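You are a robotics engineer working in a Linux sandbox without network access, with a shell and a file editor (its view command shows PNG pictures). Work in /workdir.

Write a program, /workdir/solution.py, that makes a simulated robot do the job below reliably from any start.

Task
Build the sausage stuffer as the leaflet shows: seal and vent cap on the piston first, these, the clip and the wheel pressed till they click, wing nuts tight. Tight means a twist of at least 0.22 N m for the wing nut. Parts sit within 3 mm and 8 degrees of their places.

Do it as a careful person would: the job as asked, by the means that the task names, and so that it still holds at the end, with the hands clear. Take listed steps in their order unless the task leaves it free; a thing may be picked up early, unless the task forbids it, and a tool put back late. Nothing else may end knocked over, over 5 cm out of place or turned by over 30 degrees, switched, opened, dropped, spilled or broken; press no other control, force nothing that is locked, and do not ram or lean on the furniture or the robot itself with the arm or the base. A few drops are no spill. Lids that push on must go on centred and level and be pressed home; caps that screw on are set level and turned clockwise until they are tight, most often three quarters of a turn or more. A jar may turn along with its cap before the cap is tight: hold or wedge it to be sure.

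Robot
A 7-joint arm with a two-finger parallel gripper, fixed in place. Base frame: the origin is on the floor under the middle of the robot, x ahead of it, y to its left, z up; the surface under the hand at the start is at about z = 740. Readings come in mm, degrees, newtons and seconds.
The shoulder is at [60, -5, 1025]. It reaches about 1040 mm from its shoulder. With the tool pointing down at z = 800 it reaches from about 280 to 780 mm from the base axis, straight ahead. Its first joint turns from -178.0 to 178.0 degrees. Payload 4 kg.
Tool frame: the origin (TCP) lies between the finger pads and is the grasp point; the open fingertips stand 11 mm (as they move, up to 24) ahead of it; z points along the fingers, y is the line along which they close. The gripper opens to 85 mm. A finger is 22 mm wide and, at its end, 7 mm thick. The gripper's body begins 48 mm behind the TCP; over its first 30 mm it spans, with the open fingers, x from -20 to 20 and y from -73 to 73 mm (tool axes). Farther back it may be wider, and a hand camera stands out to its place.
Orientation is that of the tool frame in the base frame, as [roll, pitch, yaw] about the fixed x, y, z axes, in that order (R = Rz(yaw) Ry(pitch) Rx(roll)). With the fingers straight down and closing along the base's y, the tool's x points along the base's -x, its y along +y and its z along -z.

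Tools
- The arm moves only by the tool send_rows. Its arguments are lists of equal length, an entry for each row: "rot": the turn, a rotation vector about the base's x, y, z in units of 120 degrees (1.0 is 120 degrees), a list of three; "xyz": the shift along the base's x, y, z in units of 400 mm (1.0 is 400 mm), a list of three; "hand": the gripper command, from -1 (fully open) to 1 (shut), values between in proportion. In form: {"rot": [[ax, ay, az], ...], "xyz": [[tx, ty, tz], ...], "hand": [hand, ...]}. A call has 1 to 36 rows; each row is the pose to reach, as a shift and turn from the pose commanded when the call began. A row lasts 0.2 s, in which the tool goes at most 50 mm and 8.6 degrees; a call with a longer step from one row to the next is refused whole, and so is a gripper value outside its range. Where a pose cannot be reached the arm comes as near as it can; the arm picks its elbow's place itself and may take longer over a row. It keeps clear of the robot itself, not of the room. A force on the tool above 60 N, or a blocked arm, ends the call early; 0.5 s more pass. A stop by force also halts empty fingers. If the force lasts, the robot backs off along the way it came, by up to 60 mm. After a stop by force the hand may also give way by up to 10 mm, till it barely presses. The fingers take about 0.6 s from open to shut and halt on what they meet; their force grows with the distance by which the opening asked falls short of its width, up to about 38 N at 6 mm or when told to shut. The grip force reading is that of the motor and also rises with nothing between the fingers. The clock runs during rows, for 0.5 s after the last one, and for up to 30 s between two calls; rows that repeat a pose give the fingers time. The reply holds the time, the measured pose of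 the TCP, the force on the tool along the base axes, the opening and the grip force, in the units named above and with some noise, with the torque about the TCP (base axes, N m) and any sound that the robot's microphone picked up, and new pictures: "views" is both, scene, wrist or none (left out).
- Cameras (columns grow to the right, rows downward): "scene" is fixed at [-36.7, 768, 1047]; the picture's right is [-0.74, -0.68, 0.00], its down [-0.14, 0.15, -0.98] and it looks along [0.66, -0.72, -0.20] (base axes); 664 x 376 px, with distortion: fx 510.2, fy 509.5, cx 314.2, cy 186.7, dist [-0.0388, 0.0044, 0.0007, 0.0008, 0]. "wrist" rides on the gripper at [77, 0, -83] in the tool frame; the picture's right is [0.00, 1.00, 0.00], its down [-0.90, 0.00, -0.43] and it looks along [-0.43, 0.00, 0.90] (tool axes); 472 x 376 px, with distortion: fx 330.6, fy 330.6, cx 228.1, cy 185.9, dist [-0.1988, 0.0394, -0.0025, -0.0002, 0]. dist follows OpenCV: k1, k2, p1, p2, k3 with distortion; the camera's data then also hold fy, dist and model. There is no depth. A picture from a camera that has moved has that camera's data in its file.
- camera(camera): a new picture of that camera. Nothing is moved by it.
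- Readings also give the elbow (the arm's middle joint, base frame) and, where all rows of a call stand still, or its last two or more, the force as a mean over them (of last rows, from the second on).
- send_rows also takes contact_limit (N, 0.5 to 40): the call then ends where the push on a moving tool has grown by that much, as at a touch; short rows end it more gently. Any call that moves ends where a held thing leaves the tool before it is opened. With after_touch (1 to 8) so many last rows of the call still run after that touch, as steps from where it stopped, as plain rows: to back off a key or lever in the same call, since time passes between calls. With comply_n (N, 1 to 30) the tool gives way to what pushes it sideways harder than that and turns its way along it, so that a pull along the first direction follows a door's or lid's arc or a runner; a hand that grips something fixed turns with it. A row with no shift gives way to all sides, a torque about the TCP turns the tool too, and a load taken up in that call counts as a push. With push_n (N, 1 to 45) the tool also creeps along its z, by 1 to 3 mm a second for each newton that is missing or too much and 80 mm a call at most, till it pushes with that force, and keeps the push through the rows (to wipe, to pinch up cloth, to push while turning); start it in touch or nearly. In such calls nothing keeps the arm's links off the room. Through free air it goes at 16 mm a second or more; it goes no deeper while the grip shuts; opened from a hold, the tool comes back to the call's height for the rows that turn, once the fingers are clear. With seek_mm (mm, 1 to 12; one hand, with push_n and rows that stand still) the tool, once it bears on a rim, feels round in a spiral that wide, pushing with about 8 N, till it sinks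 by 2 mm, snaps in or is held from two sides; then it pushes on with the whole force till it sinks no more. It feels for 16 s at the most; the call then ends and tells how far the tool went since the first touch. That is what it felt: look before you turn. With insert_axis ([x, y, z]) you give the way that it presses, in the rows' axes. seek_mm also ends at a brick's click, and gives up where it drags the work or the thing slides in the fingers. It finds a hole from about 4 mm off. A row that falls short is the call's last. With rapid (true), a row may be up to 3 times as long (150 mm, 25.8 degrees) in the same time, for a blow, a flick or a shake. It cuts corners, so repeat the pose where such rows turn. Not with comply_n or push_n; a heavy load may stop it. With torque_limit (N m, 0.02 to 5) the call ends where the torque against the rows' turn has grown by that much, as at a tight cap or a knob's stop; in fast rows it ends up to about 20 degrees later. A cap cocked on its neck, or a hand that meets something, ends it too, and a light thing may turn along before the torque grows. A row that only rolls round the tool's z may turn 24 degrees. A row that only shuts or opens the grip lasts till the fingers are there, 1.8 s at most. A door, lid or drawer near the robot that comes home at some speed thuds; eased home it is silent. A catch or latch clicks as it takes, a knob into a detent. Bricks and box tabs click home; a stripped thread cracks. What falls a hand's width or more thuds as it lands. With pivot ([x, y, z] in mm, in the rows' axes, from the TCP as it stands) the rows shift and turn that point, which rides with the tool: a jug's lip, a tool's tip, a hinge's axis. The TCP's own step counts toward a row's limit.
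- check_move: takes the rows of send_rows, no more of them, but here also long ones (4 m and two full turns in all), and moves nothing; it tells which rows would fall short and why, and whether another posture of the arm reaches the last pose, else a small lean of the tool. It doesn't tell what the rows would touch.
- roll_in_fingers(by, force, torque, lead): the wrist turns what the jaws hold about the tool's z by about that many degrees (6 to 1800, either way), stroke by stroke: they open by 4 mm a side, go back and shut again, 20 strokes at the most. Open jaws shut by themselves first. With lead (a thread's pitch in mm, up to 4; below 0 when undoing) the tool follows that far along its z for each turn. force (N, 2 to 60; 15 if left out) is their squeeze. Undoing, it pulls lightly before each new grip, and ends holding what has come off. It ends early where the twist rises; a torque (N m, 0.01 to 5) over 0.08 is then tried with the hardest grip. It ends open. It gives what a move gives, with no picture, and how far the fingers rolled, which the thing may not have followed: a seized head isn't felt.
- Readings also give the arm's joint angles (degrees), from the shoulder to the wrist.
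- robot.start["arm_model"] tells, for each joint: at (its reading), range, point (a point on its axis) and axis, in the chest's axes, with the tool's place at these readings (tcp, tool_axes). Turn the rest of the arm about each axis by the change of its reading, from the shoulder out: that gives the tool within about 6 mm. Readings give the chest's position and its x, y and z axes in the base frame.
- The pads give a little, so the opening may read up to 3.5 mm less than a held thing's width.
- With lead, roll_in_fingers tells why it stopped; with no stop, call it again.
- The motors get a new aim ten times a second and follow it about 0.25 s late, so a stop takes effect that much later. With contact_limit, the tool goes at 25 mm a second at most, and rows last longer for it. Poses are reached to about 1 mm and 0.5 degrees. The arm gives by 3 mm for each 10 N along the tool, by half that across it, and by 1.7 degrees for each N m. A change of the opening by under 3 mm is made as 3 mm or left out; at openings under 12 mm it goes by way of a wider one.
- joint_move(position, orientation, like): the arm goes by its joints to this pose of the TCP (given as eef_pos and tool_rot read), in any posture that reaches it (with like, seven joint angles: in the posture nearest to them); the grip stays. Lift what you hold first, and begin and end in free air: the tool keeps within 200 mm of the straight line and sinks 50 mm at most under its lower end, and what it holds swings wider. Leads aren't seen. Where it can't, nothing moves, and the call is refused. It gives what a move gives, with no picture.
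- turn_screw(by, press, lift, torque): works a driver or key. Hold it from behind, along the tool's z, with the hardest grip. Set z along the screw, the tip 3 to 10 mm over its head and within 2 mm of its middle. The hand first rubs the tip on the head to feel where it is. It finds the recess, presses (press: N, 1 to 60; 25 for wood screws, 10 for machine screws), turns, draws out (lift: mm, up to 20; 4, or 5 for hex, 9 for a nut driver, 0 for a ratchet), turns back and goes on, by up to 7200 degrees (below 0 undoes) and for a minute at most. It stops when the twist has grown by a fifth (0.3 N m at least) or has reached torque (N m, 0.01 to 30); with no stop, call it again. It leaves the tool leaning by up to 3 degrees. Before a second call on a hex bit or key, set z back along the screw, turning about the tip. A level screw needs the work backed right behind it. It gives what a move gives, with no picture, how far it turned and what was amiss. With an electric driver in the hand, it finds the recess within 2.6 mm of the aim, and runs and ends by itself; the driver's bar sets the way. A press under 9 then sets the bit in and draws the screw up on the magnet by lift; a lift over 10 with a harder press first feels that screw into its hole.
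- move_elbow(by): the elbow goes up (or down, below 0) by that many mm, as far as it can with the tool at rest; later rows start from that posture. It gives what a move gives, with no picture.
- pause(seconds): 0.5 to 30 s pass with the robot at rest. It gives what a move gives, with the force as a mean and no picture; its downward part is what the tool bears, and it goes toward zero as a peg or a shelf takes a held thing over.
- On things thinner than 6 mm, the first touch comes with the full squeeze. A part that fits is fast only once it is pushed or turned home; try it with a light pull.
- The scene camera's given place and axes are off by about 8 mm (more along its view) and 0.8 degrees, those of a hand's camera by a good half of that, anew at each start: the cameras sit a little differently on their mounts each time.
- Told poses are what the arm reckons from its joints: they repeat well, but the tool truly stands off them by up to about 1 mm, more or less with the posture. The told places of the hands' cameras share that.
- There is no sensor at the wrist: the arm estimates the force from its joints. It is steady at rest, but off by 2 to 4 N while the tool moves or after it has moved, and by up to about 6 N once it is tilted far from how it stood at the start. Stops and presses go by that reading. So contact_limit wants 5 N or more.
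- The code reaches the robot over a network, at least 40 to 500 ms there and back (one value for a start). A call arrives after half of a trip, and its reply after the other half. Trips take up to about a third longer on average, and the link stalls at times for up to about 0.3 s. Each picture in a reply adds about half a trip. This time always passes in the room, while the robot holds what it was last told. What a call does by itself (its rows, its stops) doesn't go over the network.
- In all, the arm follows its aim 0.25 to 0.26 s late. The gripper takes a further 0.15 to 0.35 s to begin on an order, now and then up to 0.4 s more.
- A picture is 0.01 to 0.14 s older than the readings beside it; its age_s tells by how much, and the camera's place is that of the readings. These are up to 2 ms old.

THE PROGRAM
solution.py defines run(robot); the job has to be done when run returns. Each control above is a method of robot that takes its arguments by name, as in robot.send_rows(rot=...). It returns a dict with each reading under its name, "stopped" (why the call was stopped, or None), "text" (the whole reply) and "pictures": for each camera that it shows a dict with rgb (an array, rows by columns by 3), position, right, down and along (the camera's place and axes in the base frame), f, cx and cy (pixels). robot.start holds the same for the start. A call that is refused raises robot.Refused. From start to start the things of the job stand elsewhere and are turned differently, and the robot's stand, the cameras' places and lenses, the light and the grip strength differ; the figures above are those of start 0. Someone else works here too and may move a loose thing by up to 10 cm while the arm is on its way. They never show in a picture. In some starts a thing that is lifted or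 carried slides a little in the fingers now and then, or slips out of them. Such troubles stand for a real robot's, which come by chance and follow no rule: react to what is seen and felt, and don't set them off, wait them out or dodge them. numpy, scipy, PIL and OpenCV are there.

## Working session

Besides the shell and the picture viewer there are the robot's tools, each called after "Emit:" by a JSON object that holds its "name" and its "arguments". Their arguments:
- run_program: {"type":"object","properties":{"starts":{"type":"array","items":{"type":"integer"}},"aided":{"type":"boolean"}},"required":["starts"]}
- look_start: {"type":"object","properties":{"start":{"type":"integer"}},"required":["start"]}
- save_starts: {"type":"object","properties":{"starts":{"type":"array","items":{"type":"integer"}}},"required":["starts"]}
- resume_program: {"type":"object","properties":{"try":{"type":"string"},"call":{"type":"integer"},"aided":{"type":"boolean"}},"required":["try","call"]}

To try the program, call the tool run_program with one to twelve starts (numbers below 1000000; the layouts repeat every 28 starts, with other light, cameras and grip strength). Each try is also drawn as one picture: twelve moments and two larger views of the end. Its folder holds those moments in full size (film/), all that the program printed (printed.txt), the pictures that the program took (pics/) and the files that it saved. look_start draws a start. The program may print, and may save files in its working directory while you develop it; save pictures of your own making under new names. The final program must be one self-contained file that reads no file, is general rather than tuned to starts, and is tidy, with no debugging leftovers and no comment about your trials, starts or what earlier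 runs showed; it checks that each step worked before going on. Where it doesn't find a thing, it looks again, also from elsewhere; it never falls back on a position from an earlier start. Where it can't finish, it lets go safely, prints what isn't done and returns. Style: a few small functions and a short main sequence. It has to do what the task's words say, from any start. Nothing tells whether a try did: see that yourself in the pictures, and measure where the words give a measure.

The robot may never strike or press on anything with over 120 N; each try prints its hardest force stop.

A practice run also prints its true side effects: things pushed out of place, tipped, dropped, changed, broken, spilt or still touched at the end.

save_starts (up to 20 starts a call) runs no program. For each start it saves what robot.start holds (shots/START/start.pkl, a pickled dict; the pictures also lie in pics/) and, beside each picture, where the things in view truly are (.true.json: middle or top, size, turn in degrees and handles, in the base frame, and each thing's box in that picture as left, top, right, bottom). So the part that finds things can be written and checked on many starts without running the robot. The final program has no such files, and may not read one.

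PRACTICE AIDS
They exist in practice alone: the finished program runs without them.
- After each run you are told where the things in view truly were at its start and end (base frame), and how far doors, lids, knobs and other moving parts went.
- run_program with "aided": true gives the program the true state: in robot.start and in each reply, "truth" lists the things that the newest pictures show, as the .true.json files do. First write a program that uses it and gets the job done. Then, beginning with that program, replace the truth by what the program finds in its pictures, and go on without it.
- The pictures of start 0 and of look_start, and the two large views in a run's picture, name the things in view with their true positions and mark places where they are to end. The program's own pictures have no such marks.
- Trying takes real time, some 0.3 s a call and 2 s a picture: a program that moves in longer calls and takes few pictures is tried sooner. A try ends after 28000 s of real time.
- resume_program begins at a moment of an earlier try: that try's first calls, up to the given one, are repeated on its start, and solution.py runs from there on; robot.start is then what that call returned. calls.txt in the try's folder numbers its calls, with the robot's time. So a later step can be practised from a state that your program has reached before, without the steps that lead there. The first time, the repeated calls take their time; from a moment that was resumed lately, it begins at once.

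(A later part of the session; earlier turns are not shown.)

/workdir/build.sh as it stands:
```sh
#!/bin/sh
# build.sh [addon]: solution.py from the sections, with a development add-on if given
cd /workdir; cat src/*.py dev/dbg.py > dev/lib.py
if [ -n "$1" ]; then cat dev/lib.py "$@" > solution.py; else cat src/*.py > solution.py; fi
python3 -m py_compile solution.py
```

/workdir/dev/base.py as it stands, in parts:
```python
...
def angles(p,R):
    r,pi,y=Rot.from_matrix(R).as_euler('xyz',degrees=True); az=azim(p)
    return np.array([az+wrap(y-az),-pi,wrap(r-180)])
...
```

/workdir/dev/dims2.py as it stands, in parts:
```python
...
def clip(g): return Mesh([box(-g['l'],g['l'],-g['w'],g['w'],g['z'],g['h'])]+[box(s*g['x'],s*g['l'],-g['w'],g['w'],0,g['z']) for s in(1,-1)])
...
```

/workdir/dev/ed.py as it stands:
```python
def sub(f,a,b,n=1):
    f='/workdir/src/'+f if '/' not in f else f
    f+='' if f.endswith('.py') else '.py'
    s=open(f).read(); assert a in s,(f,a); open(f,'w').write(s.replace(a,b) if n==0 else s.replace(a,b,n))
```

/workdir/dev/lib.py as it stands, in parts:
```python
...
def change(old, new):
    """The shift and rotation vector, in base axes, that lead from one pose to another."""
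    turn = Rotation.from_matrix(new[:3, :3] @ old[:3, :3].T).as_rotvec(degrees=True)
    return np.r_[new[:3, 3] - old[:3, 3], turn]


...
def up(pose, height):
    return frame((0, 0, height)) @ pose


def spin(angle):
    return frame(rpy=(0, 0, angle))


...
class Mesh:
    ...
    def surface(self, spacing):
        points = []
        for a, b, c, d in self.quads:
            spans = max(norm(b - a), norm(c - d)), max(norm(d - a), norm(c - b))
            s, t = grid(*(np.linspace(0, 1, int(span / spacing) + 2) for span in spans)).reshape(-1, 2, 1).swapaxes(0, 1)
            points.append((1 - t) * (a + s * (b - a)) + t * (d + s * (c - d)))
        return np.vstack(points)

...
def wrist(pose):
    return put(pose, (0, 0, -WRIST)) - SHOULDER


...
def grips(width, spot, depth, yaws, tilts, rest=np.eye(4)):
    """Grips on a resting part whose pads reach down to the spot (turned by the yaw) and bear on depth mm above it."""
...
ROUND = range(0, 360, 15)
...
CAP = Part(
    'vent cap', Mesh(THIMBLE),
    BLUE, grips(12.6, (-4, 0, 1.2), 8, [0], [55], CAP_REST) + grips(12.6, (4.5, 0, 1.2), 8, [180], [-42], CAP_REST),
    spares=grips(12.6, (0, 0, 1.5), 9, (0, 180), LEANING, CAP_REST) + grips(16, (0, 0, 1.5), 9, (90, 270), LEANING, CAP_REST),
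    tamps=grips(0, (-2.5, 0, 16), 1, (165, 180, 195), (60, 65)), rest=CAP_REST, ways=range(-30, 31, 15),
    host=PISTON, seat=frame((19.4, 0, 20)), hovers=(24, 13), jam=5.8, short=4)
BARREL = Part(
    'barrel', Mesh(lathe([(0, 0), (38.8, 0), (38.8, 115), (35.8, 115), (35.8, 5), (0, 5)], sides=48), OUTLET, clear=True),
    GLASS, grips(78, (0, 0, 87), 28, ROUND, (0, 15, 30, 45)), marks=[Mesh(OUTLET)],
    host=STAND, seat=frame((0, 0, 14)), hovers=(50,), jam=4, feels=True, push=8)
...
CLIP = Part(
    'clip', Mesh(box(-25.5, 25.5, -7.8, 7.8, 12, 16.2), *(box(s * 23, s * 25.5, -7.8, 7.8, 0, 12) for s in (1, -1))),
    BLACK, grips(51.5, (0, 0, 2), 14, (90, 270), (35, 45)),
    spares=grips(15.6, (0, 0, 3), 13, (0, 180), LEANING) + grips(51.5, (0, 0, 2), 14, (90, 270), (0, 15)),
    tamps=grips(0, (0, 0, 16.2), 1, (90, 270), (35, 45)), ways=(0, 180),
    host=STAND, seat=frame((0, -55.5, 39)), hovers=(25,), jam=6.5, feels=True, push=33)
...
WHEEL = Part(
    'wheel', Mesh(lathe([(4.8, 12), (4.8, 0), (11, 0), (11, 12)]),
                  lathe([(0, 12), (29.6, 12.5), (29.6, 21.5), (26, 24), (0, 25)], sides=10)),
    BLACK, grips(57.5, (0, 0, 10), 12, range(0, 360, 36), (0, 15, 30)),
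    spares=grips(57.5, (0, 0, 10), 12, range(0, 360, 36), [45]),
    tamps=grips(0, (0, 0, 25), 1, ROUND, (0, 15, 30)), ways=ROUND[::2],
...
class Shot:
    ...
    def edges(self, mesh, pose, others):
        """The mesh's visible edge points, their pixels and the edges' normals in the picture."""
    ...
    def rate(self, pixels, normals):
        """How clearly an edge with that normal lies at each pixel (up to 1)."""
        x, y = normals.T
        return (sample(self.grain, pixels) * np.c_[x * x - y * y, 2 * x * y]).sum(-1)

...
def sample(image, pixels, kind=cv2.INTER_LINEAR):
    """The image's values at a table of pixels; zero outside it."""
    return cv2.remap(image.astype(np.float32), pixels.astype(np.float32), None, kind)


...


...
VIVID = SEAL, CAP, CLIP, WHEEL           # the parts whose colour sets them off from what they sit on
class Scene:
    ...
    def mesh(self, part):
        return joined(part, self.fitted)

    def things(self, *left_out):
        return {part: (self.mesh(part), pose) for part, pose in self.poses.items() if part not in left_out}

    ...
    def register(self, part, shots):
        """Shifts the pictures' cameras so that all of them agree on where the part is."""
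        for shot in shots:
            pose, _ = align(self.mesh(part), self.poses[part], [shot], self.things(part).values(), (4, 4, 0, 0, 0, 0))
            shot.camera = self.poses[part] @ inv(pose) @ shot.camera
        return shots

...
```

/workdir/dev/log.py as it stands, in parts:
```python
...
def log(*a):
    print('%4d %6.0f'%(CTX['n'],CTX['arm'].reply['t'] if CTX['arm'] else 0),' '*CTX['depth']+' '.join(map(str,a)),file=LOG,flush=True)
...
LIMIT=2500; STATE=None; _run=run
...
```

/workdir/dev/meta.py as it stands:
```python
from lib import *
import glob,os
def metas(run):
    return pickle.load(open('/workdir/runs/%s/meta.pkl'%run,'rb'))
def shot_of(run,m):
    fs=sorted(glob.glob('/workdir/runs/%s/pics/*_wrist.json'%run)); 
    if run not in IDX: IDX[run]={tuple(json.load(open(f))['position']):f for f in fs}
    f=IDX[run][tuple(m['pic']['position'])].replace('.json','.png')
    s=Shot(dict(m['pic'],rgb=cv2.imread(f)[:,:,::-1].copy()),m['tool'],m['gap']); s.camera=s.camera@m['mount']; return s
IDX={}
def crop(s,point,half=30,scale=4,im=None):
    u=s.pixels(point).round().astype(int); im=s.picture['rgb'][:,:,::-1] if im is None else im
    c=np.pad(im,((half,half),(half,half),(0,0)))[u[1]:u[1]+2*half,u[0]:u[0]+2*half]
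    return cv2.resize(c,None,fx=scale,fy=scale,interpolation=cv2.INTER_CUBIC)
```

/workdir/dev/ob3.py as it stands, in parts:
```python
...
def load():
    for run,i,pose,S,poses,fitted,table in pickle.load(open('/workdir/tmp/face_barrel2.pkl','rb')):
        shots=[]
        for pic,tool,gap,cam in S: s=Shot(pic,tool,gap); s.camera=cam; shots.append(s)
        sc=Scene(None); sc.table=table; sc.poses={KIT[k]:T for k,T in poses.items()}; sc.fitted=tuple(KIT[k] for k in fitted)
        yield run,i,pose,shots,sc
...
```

```bash
cd /workdir/dev; cat > e_.py <<'EOF'
from ed import sub
sub('d_vision','''    def coloured(self, colour, table):
        """The mask of the pixels that have this colour."""
        r, g, b = np.moveaxis(np.log((cv2.GaussianBlur(self.image, (0, 0), 0.7) + 6) / (table + 6)), -1, 0)
        tones = r - g, b - g, g, r + b - 2 * g
        return np.all([(low < tone) & (tone < high) for tone, (low, high) in zip(tones, colour)], 0)
''','''    def tones(self, table):
        """The redness, blueness, brightness and purpleness of each pixel."""
        r, g, b = np.moveaxis(np.log((cv2.GaussianBlur(self.image, (0, 0), 0.7) + 6) / (table + 6)), -1, 0)
        return r - g, b - g, g, r + b - 2 * g

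    def coloured(self, colour, table):
        """The mask of the pixels that have this colour."""
        return np.all([(low < tone) & (tone < high) for tone, (low, high) in zip(self.tones(table), colour)], 0)
''')
sub('d_vision','''def orient(part, pose, shots, others, angles=range(0, 360, 3), least=-np.inf):
    """The pose turned about the part's axis so that one of its marks lies where the pictures show it;
    if none shows with more than the least merit, it is turned by the first of the angles."""
    def merit(mark, pose):
        seen = [(shot, *shot.edges(mark, pose, [(part.mesh, pose), *others])[1:]) for shot in shots]
        return sum((shot.rate(pixels[None], normals) - 0.25).sum() for shot, pixels, normals in seen if len(pixels))
    options = product(part.marks, (pose @ spin(angle) for angle in angles))
    return max(options, key=lambda pair: max(least, merit(*pair)))[1]
''','''def clarity(mark, part, pose, shot, others=()):
    """How clearly the picture shows the edges of that mark on the part."""
    _, pixels, normals = shot.edges(mark, pose, [(part.mesh, pose), *others])
    return (shot.rate(pixels[None], normals) - 0.25).sum() if len(pixels) else 0


def orient(part, pose, shots, others, table):
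    """The pose turned about the part's axis so that one of its marks lies where the pictures show it.
    On a clear part, the mark also stands out by hiding the table's green."""
    greys = {shot: shot.tones(table)[3].clip(0, 0.2) * part.mesh.clear for shot in shots}

    def merit(mark, pose):
        return sum(clarity(mark, part, pose, shot, others) + 150 * sample(grey, shot.pixels(mark.surface(3)[None], pose)).mean()
                   for shot, grey in greys.items())
    return max(product(part.marks, (pose @ spin(angle) for angle in range(0, 360, 3))), key=lambda pair: merit(*pair))[1]
''')
sub('g_scene','self.register(BARREL, shots), self.things(BARREL).values())','self.register(BARREL, shots), self.things(BARREL).values(), self.table)')
sub('g_scene','orient(part, self.poses[part], shots, self.things(part).values())','orient(part, self.poses[part], shots, self.things(part).values(), self.table)')
sub('h_fitter','''            self.held = self.held @ inv(pose) @ orient(BARREL, pose, [shot], [], (0, *np.arange(-10, 10.1, 0.5)), least=3)
''','''            turns = map(spin, (0, *np.arange(-10, 10.1, 0.5)))
            self.held = self.held @ max(turns, key=lambda turn: max(3, clarity(*BARREL.marks, BARREL, pose @ turn, shot)))
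''')
sub('g_scene','''            if match > (0.3 if part in (CAP, CLIP, WHEEL) else 0.48) and (fill > 0.4 or part not in VIVID):
''','''            sunk = found[2, 3] - pose[2, 3] < part.jam
            if sunk and match > (0.3 if part in (CAP, CLIP, WHEEL) else 0.48) and (fill > 0.4 or part not in VIVID):
''')
EOF
python3 e_.py; cd ..; ./build.sh dev/log.py; awk 'length>130{print FILENAME": "FNR}' src/*.py; cd dev; export OMP_NUM_THREADS=1 OPENBLAS_NUM_THREADS=1; cat > ob7.py <<'EOF'
from ob3 import *
err=[]
for run,i,pose,shots,sc in load():
    p=orient(BARREL,pose@spin(1.3),shots,list(sc.things(BARREL).values()),sc.table); err.append(round(change(pose,p)[5],1))
print(sorted(err))
EOF
time python3 ob7.py
```

```text
[np.float64(-1.7), np.float64(-1.7), np.float64(-1.7), np.float64(-1.7), np.float64(-1.7), np.float64(-1.7), np.float64(-1.7), np.float64(-1.7), np.float64(-1.7), np.float64(-1.7), np.float64(-1.7), np.float64(-1.7), np.float64(-1.7), np.float64(-1.7), np.float64(-1.7), np.float64(-1.7), np.float64(-1.7), np.float64(-1.7), np.float64(-1.7), np.float64(-1.7), np.float64(-1.7), np.float64(-1.7), np.float64(-1.7), np.float64(-1.7), np.float64(-1.7), np.float64(-1.7), np.float64(-1.7), np.float64(-1.7), np.float64(-1.7), np.float64(-1.7), np.float64(-1.7), np.float64(-1.7), np.float64(-1.7), np.float64(-1.7), np.float64(-1.7), np.float64(-1.7), np.float64(-1.7), np.float64(-1.7), np.float64(1.3), np.float64(1.3), np.float64(1.3), np.float64(1.3), np.float64(1.3), np.float64(1.3), np.float64(1.3), np.float64(1.3), np.float64(1.3), np.float64(1.3), np.float64(1.3), np.float64(1.3), np.float64(1.3), np.float64(1.3), np.float64(1.3), np.float64(1.3), np.float64(1.3), np.float64(1.3), np.float64(1.3), np.float64(1.3), np.float64(1.3), np.float64(1.3), np.float64(1.3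), np.float64(1.3), np.float64(1.3), np.float64(1.3), np.float64(1.3), np.float64(1.3), np.float64(1.3), np.float64(1.3), np.float64(1.3), np.float64(1.3), np.float64(1.3), np.float64(1.3), np.float64(1.3), np.float64(1.3), np.float64(1.3), np.float64(1.3), np.float64(1.3), np.float64(1.3), np.float64(1.3), np.float64(1.3), np.float64(1.3), np.float64(1.3), np.float64(1.3), np.float64(1.3), np.float64(1.3), np.float64(1.3), np.float64(1.3), np.float64(1.3), np.float64(1.3), np.float64(1.3), np.float64(1.3), np.float64(1.3), np.float64(1.3), np.float64(1.3), np.float64(1.3), np.float64(1.3), np.float64(1.3)]
real	1m28.602s
user	1m26.742s
sys	0m0.328s
```

```bash
cd /workdir; cat > dev/tampres.sh <<'EOF'
#!/bin/sh
# tampres.sh RUN width : resume just before the first confirm of the seal
cd /workdir/dev; python3 - "$1" "$2" <<'PY'
from meta import *
import zlib,base64
run,w=sys.argv[1:]
n=next(int(l.split()[0]) for l in open('/workdir/runs/%s/log.txt'%run) if 'confirm seal' in l)
S=pickle.load(open(sorted(glob.glob('/workdir/runs/%s/state_*.pkl'%run))[1],'rb')); m=next(m for m in metas(run) if m['n']==n+1)
S['poses']={k:T for k,T in m['poses'].items()}; S['seats']={1:inv(up(m['poses'][6],8.5))@m['poses'][1]}; S['n']=n; S['opening']=15.4
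open('/workdir/tmp/state.py','w').write('STATE=%r; LIMIT=%d\nSEAL.tamps=grips(%s,(0,0,9.5),1,ROUND,(56,62))\n'%(base64.b64encode(zlib.compress(pickle.dumps(S))),n+28,w))
print('resume at',n)
PY
cd ..; ./build.sh dev/log.py tmp/state.py
EOF
chmod +x dev/tampres.sh; dev/tampres.sh 075_start153 59; awk '/tamp seal/{c=1;n++} c&&n==1{print} /=====|TROUBLE|confirm/{c=0}' runs/056_start114/log.txt | cut -c1-150 | head -14
```

```text
resume at 98
 101    226  tamp seal
 106    235   align piston d (-0.1 -0.6 0.0 0.0 0.0 0.3) m 0.71 [665.7 -60.7 740.0 | 0.0 0.0 -70.1] est-true (0.7 0.3 0.0) yaw -70/-70 tilt 0
 108    239   lower 13
 109    241    . [658.7 -54.6 779.6 | 179.8 -56.2 -39.8] F (-0.9 -2.6 2.4) Tz 0.43 gap 59.6  stopped in row 8: the force on the tool changed by 
 109    241   bear 34 (0.5 -3.7 2.4)
 110    243    . [658.9 -54.7 779.4 | 180.0 -56.4 -40.1] F (-2.7 -1.8 7.7) Tz 0.46 gap 59.6   
 111    244    . [659.0 -54.6 779.1 | -179.9 -56.8 -40.3] F (-2.6 -2.2 13.0) Tz 0.38 gap 60.0   
 112    246    . [657.5 -53.1 768.3 | 179.7 -56.2 -39.6] F (-2.2 -2.0 14.8) Tz 0.28 gap 65.1   
 113    248    . [657.5 -53.1 768.2 | 179.9 -56.6 -39.9] F (-0.9 -0.7 11.5) Tz 0.21 gap 64.9   
 114    249    . [657.5 -53.1 768.1 | -179.9 -57.0 -40.1] F (-3.6 -0.3 17.5) Tz 0.27 gap 64.9   
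 115    251    . [657.6 -53.1 767.9 | -179.7 -57.3 -40.4] F (-5.5 -0.8 23.7) Tz 0.26 gap 64.9   
 116    252    . [657.5 -52.7 767.7 | -179.4 -57.8 -40.6] F (-5.4 -1.1 29.2) Tz 0.22 gap 64.9   
 117    254    . [657.5 -52.7 767.3 | -178.7 -58.1 -41.4] F (-6.2 -1.0 33.5) Tz 0.09 gap 64.9   
 118    256    . [657.3 -52.9 767.1 | -178.2 -58.4 -41.9] F (-5.2 -1.4 35.8) Tz 0.11 gap 64.9   
```

Emit:
{"name": "resume_program", "arguments": {"try": "075_start153", "call": 98, "aided": true}}

```text
start 153: the program ran to its end; ended at 270 s after 28 calls; force stops 0; side effects: none; picture: runs/076_start153/film.png
truly, at the start (base frame, mm): stuffer stand middle [677.0, 335.0, 824.0], turned -89.0 degrees; stuffer barrel middle [475.0, 519.0, 797.0], turned 113.0 degrees; stuffing nozzle middle [574.0, 465.0, 751.0], turned -85.0 degrees; stuffer piston middle [623.0, 49.0, 822.0], turned 27.0 degrees; stuffer crosshead middle [563.0, 187.0, 751.0], turned 176.0 degrees; nozzle clip middle [492.0, 409.0, 748.0], turned -102.0 degrees; piston seal middle [632.0, 588.0, 745.0], turned -40.0 degrees; vent cap middle [454.0, 285.0, 746.0], turned -75.0 degrees; wing nut middle [497.0, 319.0, 750.0], turned 117.0 degrees; wing nut middle [505.0, 84.0, 750.0], turned -17.0 degrees; hand wheel middle [719.0, 119.0, 752.0], turned -30.0 degrees; yellow sprouting tier middle [537.0, -98.0, 761.0], turned 61.0 degrees; orange sprouting tier middle [712.0, -123.0, 761.0], turned 11.0 degrees
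truly, at the end (base frame, mm): stuffer stand middle [677.0, 335.0, 824.0], turned -89.0 degrees; stuffer barrel middle [475.0, 519.0, 797.0], turned 113.0 degrees; stuffing nozzle middle [574.0, 465.0, 751.0], turned -85.0 degrees; stuffer piston middle [622.0, 52.0, 822.0], turned 26.0 degrees; stuffer crosshead middle [563.0, 187.0, 751.0], turned 176.0 degrees; nozzle clip middle [492.0, 409.0, 748.0], turned -102.0 degrees; piston seal middle [621.0, 43.0, 760.0], turned -143.0 degrees; vent cap middle [454.0, 285.0, 746.0], turned -75.0 degrees; wing nut middle [497.0, 319.0, 750.0], turned 117.0 degrees; wing nut middle [505.0, 84.0, 750.0], turned -17.0 degrees; hand wheel middle [719.0, 119.0, 752.0], turned -30.0 degrees; yellow sprouting tier middle [537.0, -98.0, 761.0], turned 61.0 degrees; orange sprouting tier middle [712.0, -123.0, 761.0], turned 11.0 degrees; siphon cap middle [559.0, -237.0, 751.0], turned -89.0 degrees; wooden lid knob middle [489.0, -253.0, 754.0], turned -89.0 degrees; siphon cap middle [560.0, -297.0, 751.0], turned -89.0 degrees
Trying to fit the seal: it has not clicked.
cut at the call limit
```

```bash
cd /workdir; cut -c1-160 runs/076_start153/log.txt | head -30; ls runs/076_start153/pics; python3 - <<'EOF'
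import cv2,glob,numpy as np
fs=sorted(glob.glob('/workdir/runs/076_start153/pics/*wrist.png'))
cv2.imwrite('/workdir/tmp/a.png',np.hstack([cv2.resize(cv2.imread(f),None,fx=1.5,fy=1.5) for f in fs[-3:]]))
EOF
```

```text
  98    221 ===== fit the seal cpu 1
  98    221 mount seal 0
  98    221  confirm seal [0.0 -0.0 9.0 | 0.0 0.0 -135.0]
  99    221   align seal d (0.0 0.5 -7.7 -0.1 0.1 0.5) m 0.73 [623.8 49.2 749.8 | -0.0 -0.1 -106.4] est-true (-0.2 -0.8 -0.4) yaw -106/-143 tilt 0
  99    221   -> 1
  99    221  tamp seal
 105    234   align piston d (0.5 0.7 0.0 0.0 0.0 -1.1) m 0.72 [624.3 49.4 740.0 | 0.0 0.0 27.1] est-true (0.3 0.4 0.0) yaw 27/27 tilt 0
 110    240   lower 13
 111    243    . [616.6 54.6 779.6 | -179.8 -56.4 -33.3] F (-1.2 0.8 -1.2) Tz -0.08 gap 59.5  stopped in row 8: the force on the tool changed by 
 111    243   bear 34 (-2.3 2.2 -1.3)
 112    244    . [616.8 54.7 779.4 | -179.7 -56.7 -33.4] F (-2.9 0.9 4.4) Tz -0.11 gap 59.5   
 113    246    . [618.3 54.0 776.1 | 179.7 -56.5 -33.0] F (-2.9 1.5 9.2) Tz -0.24 gap 68.8   
 114    248    . [617.6 53.8 770.6 | -179.7 -56.7 -33.3] F (-1.1 1.9 5.0) Tz -0.08 gap 57.9   
 115    249    . [618.0 53.6 769.4 | 179.4 -56.8 -32.8] F (-4.1 2.2 11.6) Tz -0.17 gap 57.9   
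 116    251    . [618.4 53.6 768.8 | 179.4 -57.2 -32.7] F (-4.6 1.6 17.0) Tz -0.05 gap 58.2   
 117    252    . [618.6 53.4 768.5 | 179.9 -57.5 -33.0] F (-5.6 1.9 23.1) Tz 0.02 gap 58.2   
 118    254    . [618.8 53.4 768.4 | -180.0 -57.9 -33.1] F (-5.2 1.5 27.6) Tz 0.02 gap 58.9   
 119    255    . [618.9 53.5 768.2 | 179.9 -58.1 -33.1] F (-6.9 1.8 32.7) Tz -0.02 gap 58.9   
 121    258  TROUBLE it has not clicked gap 57.9
 121    258 recover
 123    262 mount seal 1
 123    262  right piston
 123    262   find piston
 127    270 end cpu 1
125_wrist.json
125_wrist.png
132_wrist.json
132_wrist.png
```

View /workdir/tmp/a.png

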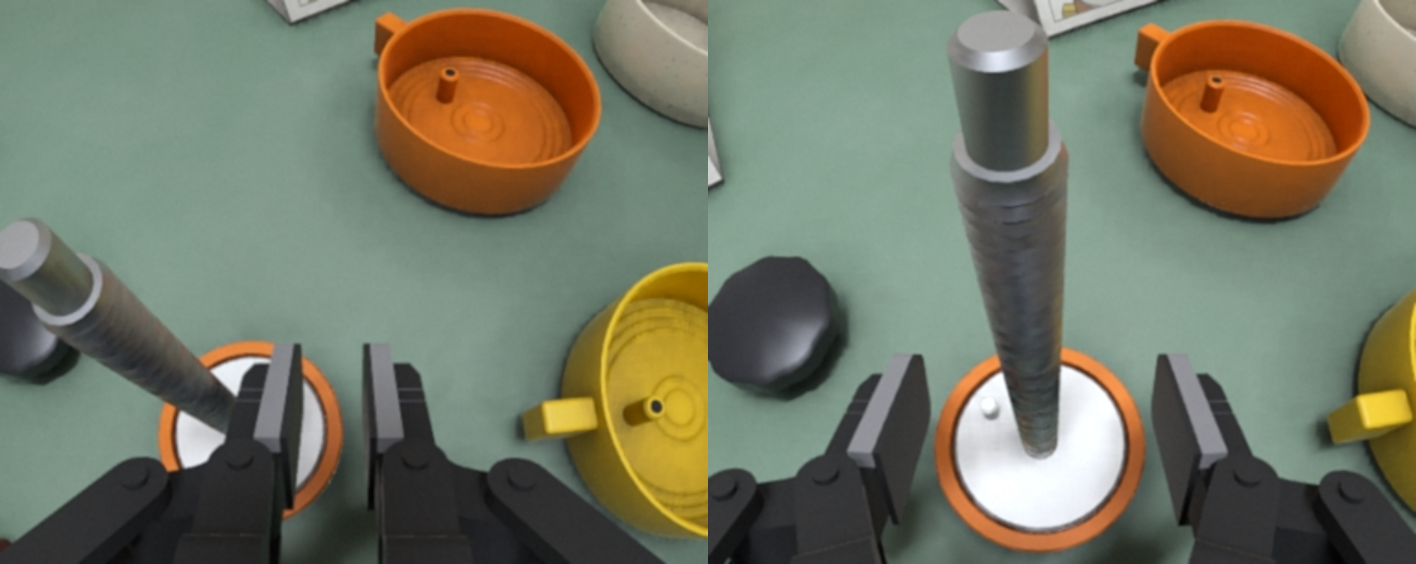

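```bash
cd /workdir; dev/tampres.sh 075_start153 57; grep -l "tamp" dev/*.py | tr '\n' ' '
```

```text
resume at 98
dev/lib.py dev/log.py 
```

Emit:
{"name": "resume_program", "arguments": {"try": "075_start153", "call": 98, "aided": true}}

```text
start 153: the program ran to its end; ended at 272 s after 28 calls; force stops 0; side effects: none; picture: runs/077_start153/film.png
truly, at the start (base frame, mm): stuffer stand middle [677.0, 335.0, 824.0], turned -89.0 degrees; stuffer barrel middle [475.0, 519.0, 797.0], turned 113.0 degrees; stuffing nozzle middle [574.0, 465.0, 751.0], turned -85.0 degrees; stuffer piston middle [623.0, 49.0, 822.0], turned 27.0 degrees; stuffer crosshead middle [563.0, 187.0, 751.0], turned 176.0 degrees; nozzle clip middle [492.0, 409.0, 748.0], turned -102.0 degrees; piston seal middle [632.0, 588.0, 745.0], turned -40.0 degrees; vent cap middle [454.0, 285.0, 746.0], turned -75.0 degrees; wing nut middle [497.0, 319.0, 750.0], turned 117.0 degrees; wing nut middle [505.0, 84.0, 750.0], turned -17.0 degrees; hand wheel middle [719.0, 119.0, 752.0], turned -30.0 degrees; yellow sprouting tier middle [537.0, -98.0, 761.0], turned 61.0 degrees; orange sprouting tier middle [712.0, -123.0, 761.0], turned 11.0 degrees
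truly, at the end (base frame, mm): stuffer stand middle [677.0, 335.0, 824.0], turned -89.0 degrees; stuffer barrel middle [475.0, 519.0, 797.0], turned 113.0 degrees; stuffing nozzle middle [574.0, 465.0, 751.0], turned -85.0 degrees; stuffer piston middle [619.0, 50.0, 822.0], turned 25.0 degrees; stuffer crosshead middle [563.0, 187.0, 751.0], turned 176.0 degrees; nozzle clip middle [492.0, 409.0, 748.0], turned -102.0 degrees; piston seal middle [616.0, 43.0, 760.0], turned -143.0 degrees; vent cap middle [454.0, 285.0, 746.0], turned -75.0 degrees; wing nut middle [497.0, 319.0, 750.0], turned 117.0 degrees; wing nut middle [505.0, 84.0, 750.0], turned -17.0 degrees; hand wheel middle [719.0, 119.0, 752.0], turned -30.0 degrees; yellow sprouting tier middle [537.0, -98.0, 761.0], turned 61.0 degrees; orange sprouting tier middle [712.0, -123.0, 761.0], turned 11.0 degrees; wooden lid knob middle [489.0, -253.0, 754.0], turned -89.0 degrees; siphon cap middle [560.0, -297.0, 751.0], turned -89.0 degrees; sprouter catch bowl middle [685.0, -295.0, 765.0], turned -89.0 degrees
Trying to fit the seal: it has not clicked.
cut at the call limit
```

```bash
cd /workdir; cut -c1-160 runs/077_start153/log.txt | sed -n 7,22p
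```

```text
 105    234   align piston d (0.3 0.7 0.0 0.0 0.0 -1.1) m 0.75 [624.1 49.4 740.0 | 0.0 0.0 27.0] est-true (0.1 0.4 0.0) yaw 27/27 tilt 0
 108    238   lower 13
 109    241    . [615.6 55.0 779.9 | 179.9 -56.2 -32.9] F (-1.0 1.9 0.1) Tz -0.17 gap 57.6  stopped in row 8: the force on the tool changed by 
 109    241   bear 34 (-1.1 1.8 -0.6)
 110    242    . [616.0 55.0 779.7 | -179.9 -56.5 -33.1] F (-2.8 1.8 5.7) Tz -0.16 gap 57.6   
 111    244    . [616.5 55.0 779.3 | -179.9 -56.8 -33.2] F (-4.6 1.3 12.2) Tz -0.14 gap 58.2   
 112    246    . [616.4 55.4 776.9 | 179.8 -57.0 -32.8] F (-2.0 4.0 13.4) Tz -0.40 gap 57.3   
 113    248    . [616.9 55.2 769.8 | 179.7 -56.8 -32.7] F (-1.0 1.6 10.2) Tz -0.17 gap 57.9   
 114    249    . [617.0 55.3 769.3 | 179.2 -57.0 -32.3] F (-1.8 1.0 14.4) Tz -0.20 gap 57.9   
 115    250    . [617.1 55.3 768.9 | 179.4 -57.2 -32.4] F (-4.2 0.9 20.4) Tz -0.12 gap 57.9   
 116    252    . [617.2 55.0 768.6 | 179.8 -57.5 -32.8] F (-5.0 1.1 26.8) Tz -0.04 gap 57.9   
 117    254    . [617.1 55.2 768.6 | 179.9 -58.0 -33.0] F (-5.8 1.3 33.0) Tz 0.10 gap 57.9   
 118    256   . [612.3 54.6 792.8 | -179.8 -54.1 -33.0] F (-1.4 2.9 -0.4) Tz -0.18 gap 57.0  stopped in row 3: the held thing left the tool; th 
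 119    257  TROUBLE it has not clicked gap 57.3
 119    257 recover
 121    261 mount seal 1
```

```bash
cd /workdir; dev/tampres.sh 075_start153 59; echo "SEAL.tamps=grips(59,(0,0,9.5),1,range(5,365,15),(56,62))" >> solution.py
```

```text
resume at 98
```

Emit:
{"name": "resume_program", "arguments": {"try": "075_start153", "call": 98, "aided": true}}

```text
start 153: the program ran to its end; ended at 272 s after 28 calls; force stops 0; side effects: none; picture: runs/078_start153/film.png
truly, at the start (base frame, mm): stuffer stand middle [677.0, 335.0, 824.0], turned -89.0 degrees; stuffer barrel middle [475.0, 519.0, 797.0], turned 113.0 degrees; stuffing nozzle middle [574.0, 465.0, 751.0], turned -85.0 degrees; stuffer piston middle [623.0, 49.0, 822.0], turned 27.0 degrees; stuffer crosshead middle [563.0, 187.0, 751.0], turned 176.0 degrees; nozzle clip middle [492.0, 409.0, 748.0], turned -102.0 degrees; piston seal middle [632.0, 588.0, 745.0], turned -40.0 degrees; vent cap middle [454.0, 285.0, 746.0], turned -75.0 degrees; wing nut middle [497.0, 319.0, 750.0], turned 117.0 degrees; wing nut middle [505.0, 84.0, 750.0], turned -17.0 degrees; hand wheel middle [719.0, 119.0, 752.0], turned -30.0 degrees; yellow sprouting tier middle [537.0, -98.0, 761.0], turned 61.0 degrees; orange sprouting tier middle [712.0, -123.0, 761.0], turned 11.0 degrees
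truly, at the end (base frame, mm): stuffer stand middle [677.0, 335.0, 824.0], turned -89.0 degrees; stuffer barrel middle [475.0, 519.0, 797.0], turned 113.0 degrees; stuffing nozzle middle [574.0, 465.0, 751.0], turned -85.0 degrees; stuffer piston middle [623.0, 49.0, 822.0], turned 27.0 degrees; stuffer crosshead middle [563.0, 187.0, 751.0], turned 176.0 degrees; nozzle clip middle [492.0, 409.0, 748.0], turned -102.0 degrees; piston seal middle [623.0, 49.0, 754.0], turned -142.0 degrees; vent cap middle [454.0, 285.0, 746.0], turned -75.0 degrees; wing nut middle [497.0, 319.0, 750.0], turned 117.0 degrees; wing nut middle [505.0, 84.0, 750.0], turned -17.0 degrees; hand wheel middle [719.0, 119.0, 752.0], turned -30.0 degrees; orange sprouting tier middle [712.0, -123.0, 761.0], turned 11.0 degrees; yellow sprouting tier middle [537.0, -98.0, 761.0], turned 61.0 degrees; siphon cap middle [559.0, -237.0, 751.0], turned -89.0 degrees; leaflet middle [924.0, 339.0, 873.0], turned -89.0 degrees; sprouter catch bowl middle [685.0, -295.0, 765.0], turned -89.0 degrees
cut at the call limit
```

```bash
cd /workdir; cut -c1-160 runs/078_start153/log.txt | sed -n 7,22p
```

```text
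 105    234   align piston d (0.4 0.8 0.0 0.0 0.0 -0.5) m 0.72 [624.1 49.5 740.0 | 0.0 0.0 27.7] est-true (0.1 0.5 0.0) yaw 28/27 tilt 0
 107    237   lower 13
 108    239    . [616.0 53.6 779.7 | -179.5 -56.3 -27.9] F (-1.1 2.4 1.8) Tz -0.24 gap 59.5  stopped in row 7: the force on the tool changed by 
 108    239   bear 34 (-0.6 2.3 -1.5)
 109    241    . [616.2 53.6 779.5 | -179.5 -56.6 -27.9] F (-2.6 2.2 7.5) Tz -0.22 gap 59.5   
 110    242    . [616.3 53.5 779.2 | -179.4 -57.0 -28.0] F (-3.7 2.5 13.7) Tz -0.21 gap 60.2   
 111    244    . [615.8 53.4 778.1 | -179.9 -57.4 -27.5] F (-4.9 1.9 18.0) Tz -0.35 gap 58.9 snap  
 112    245   . [614.6 53.6 802.2 | 179.9 -54.9 -27.2] F (-0.4 2.4 -2.7) Tz -0.28 gap 56.3  stopped in row 2: the held thing left the tool; th 
 113    246 ===== fit the vent cap cpu 1
 113    246 mount vent cap 0
 113    246  fit vent cap
 113    246   fetch vent cap
 113    246    right piston
 113    246     find piston
 119    258      locate piston 0.76+0.65 0.36 0.28 0.45+0.66 [624.1 49.5 740.0 | 0.0 0.0 0.0] est-true (1.1 0.5 0.0) yaw 0/27 tilt 0
 127    272 end cpu 2
```

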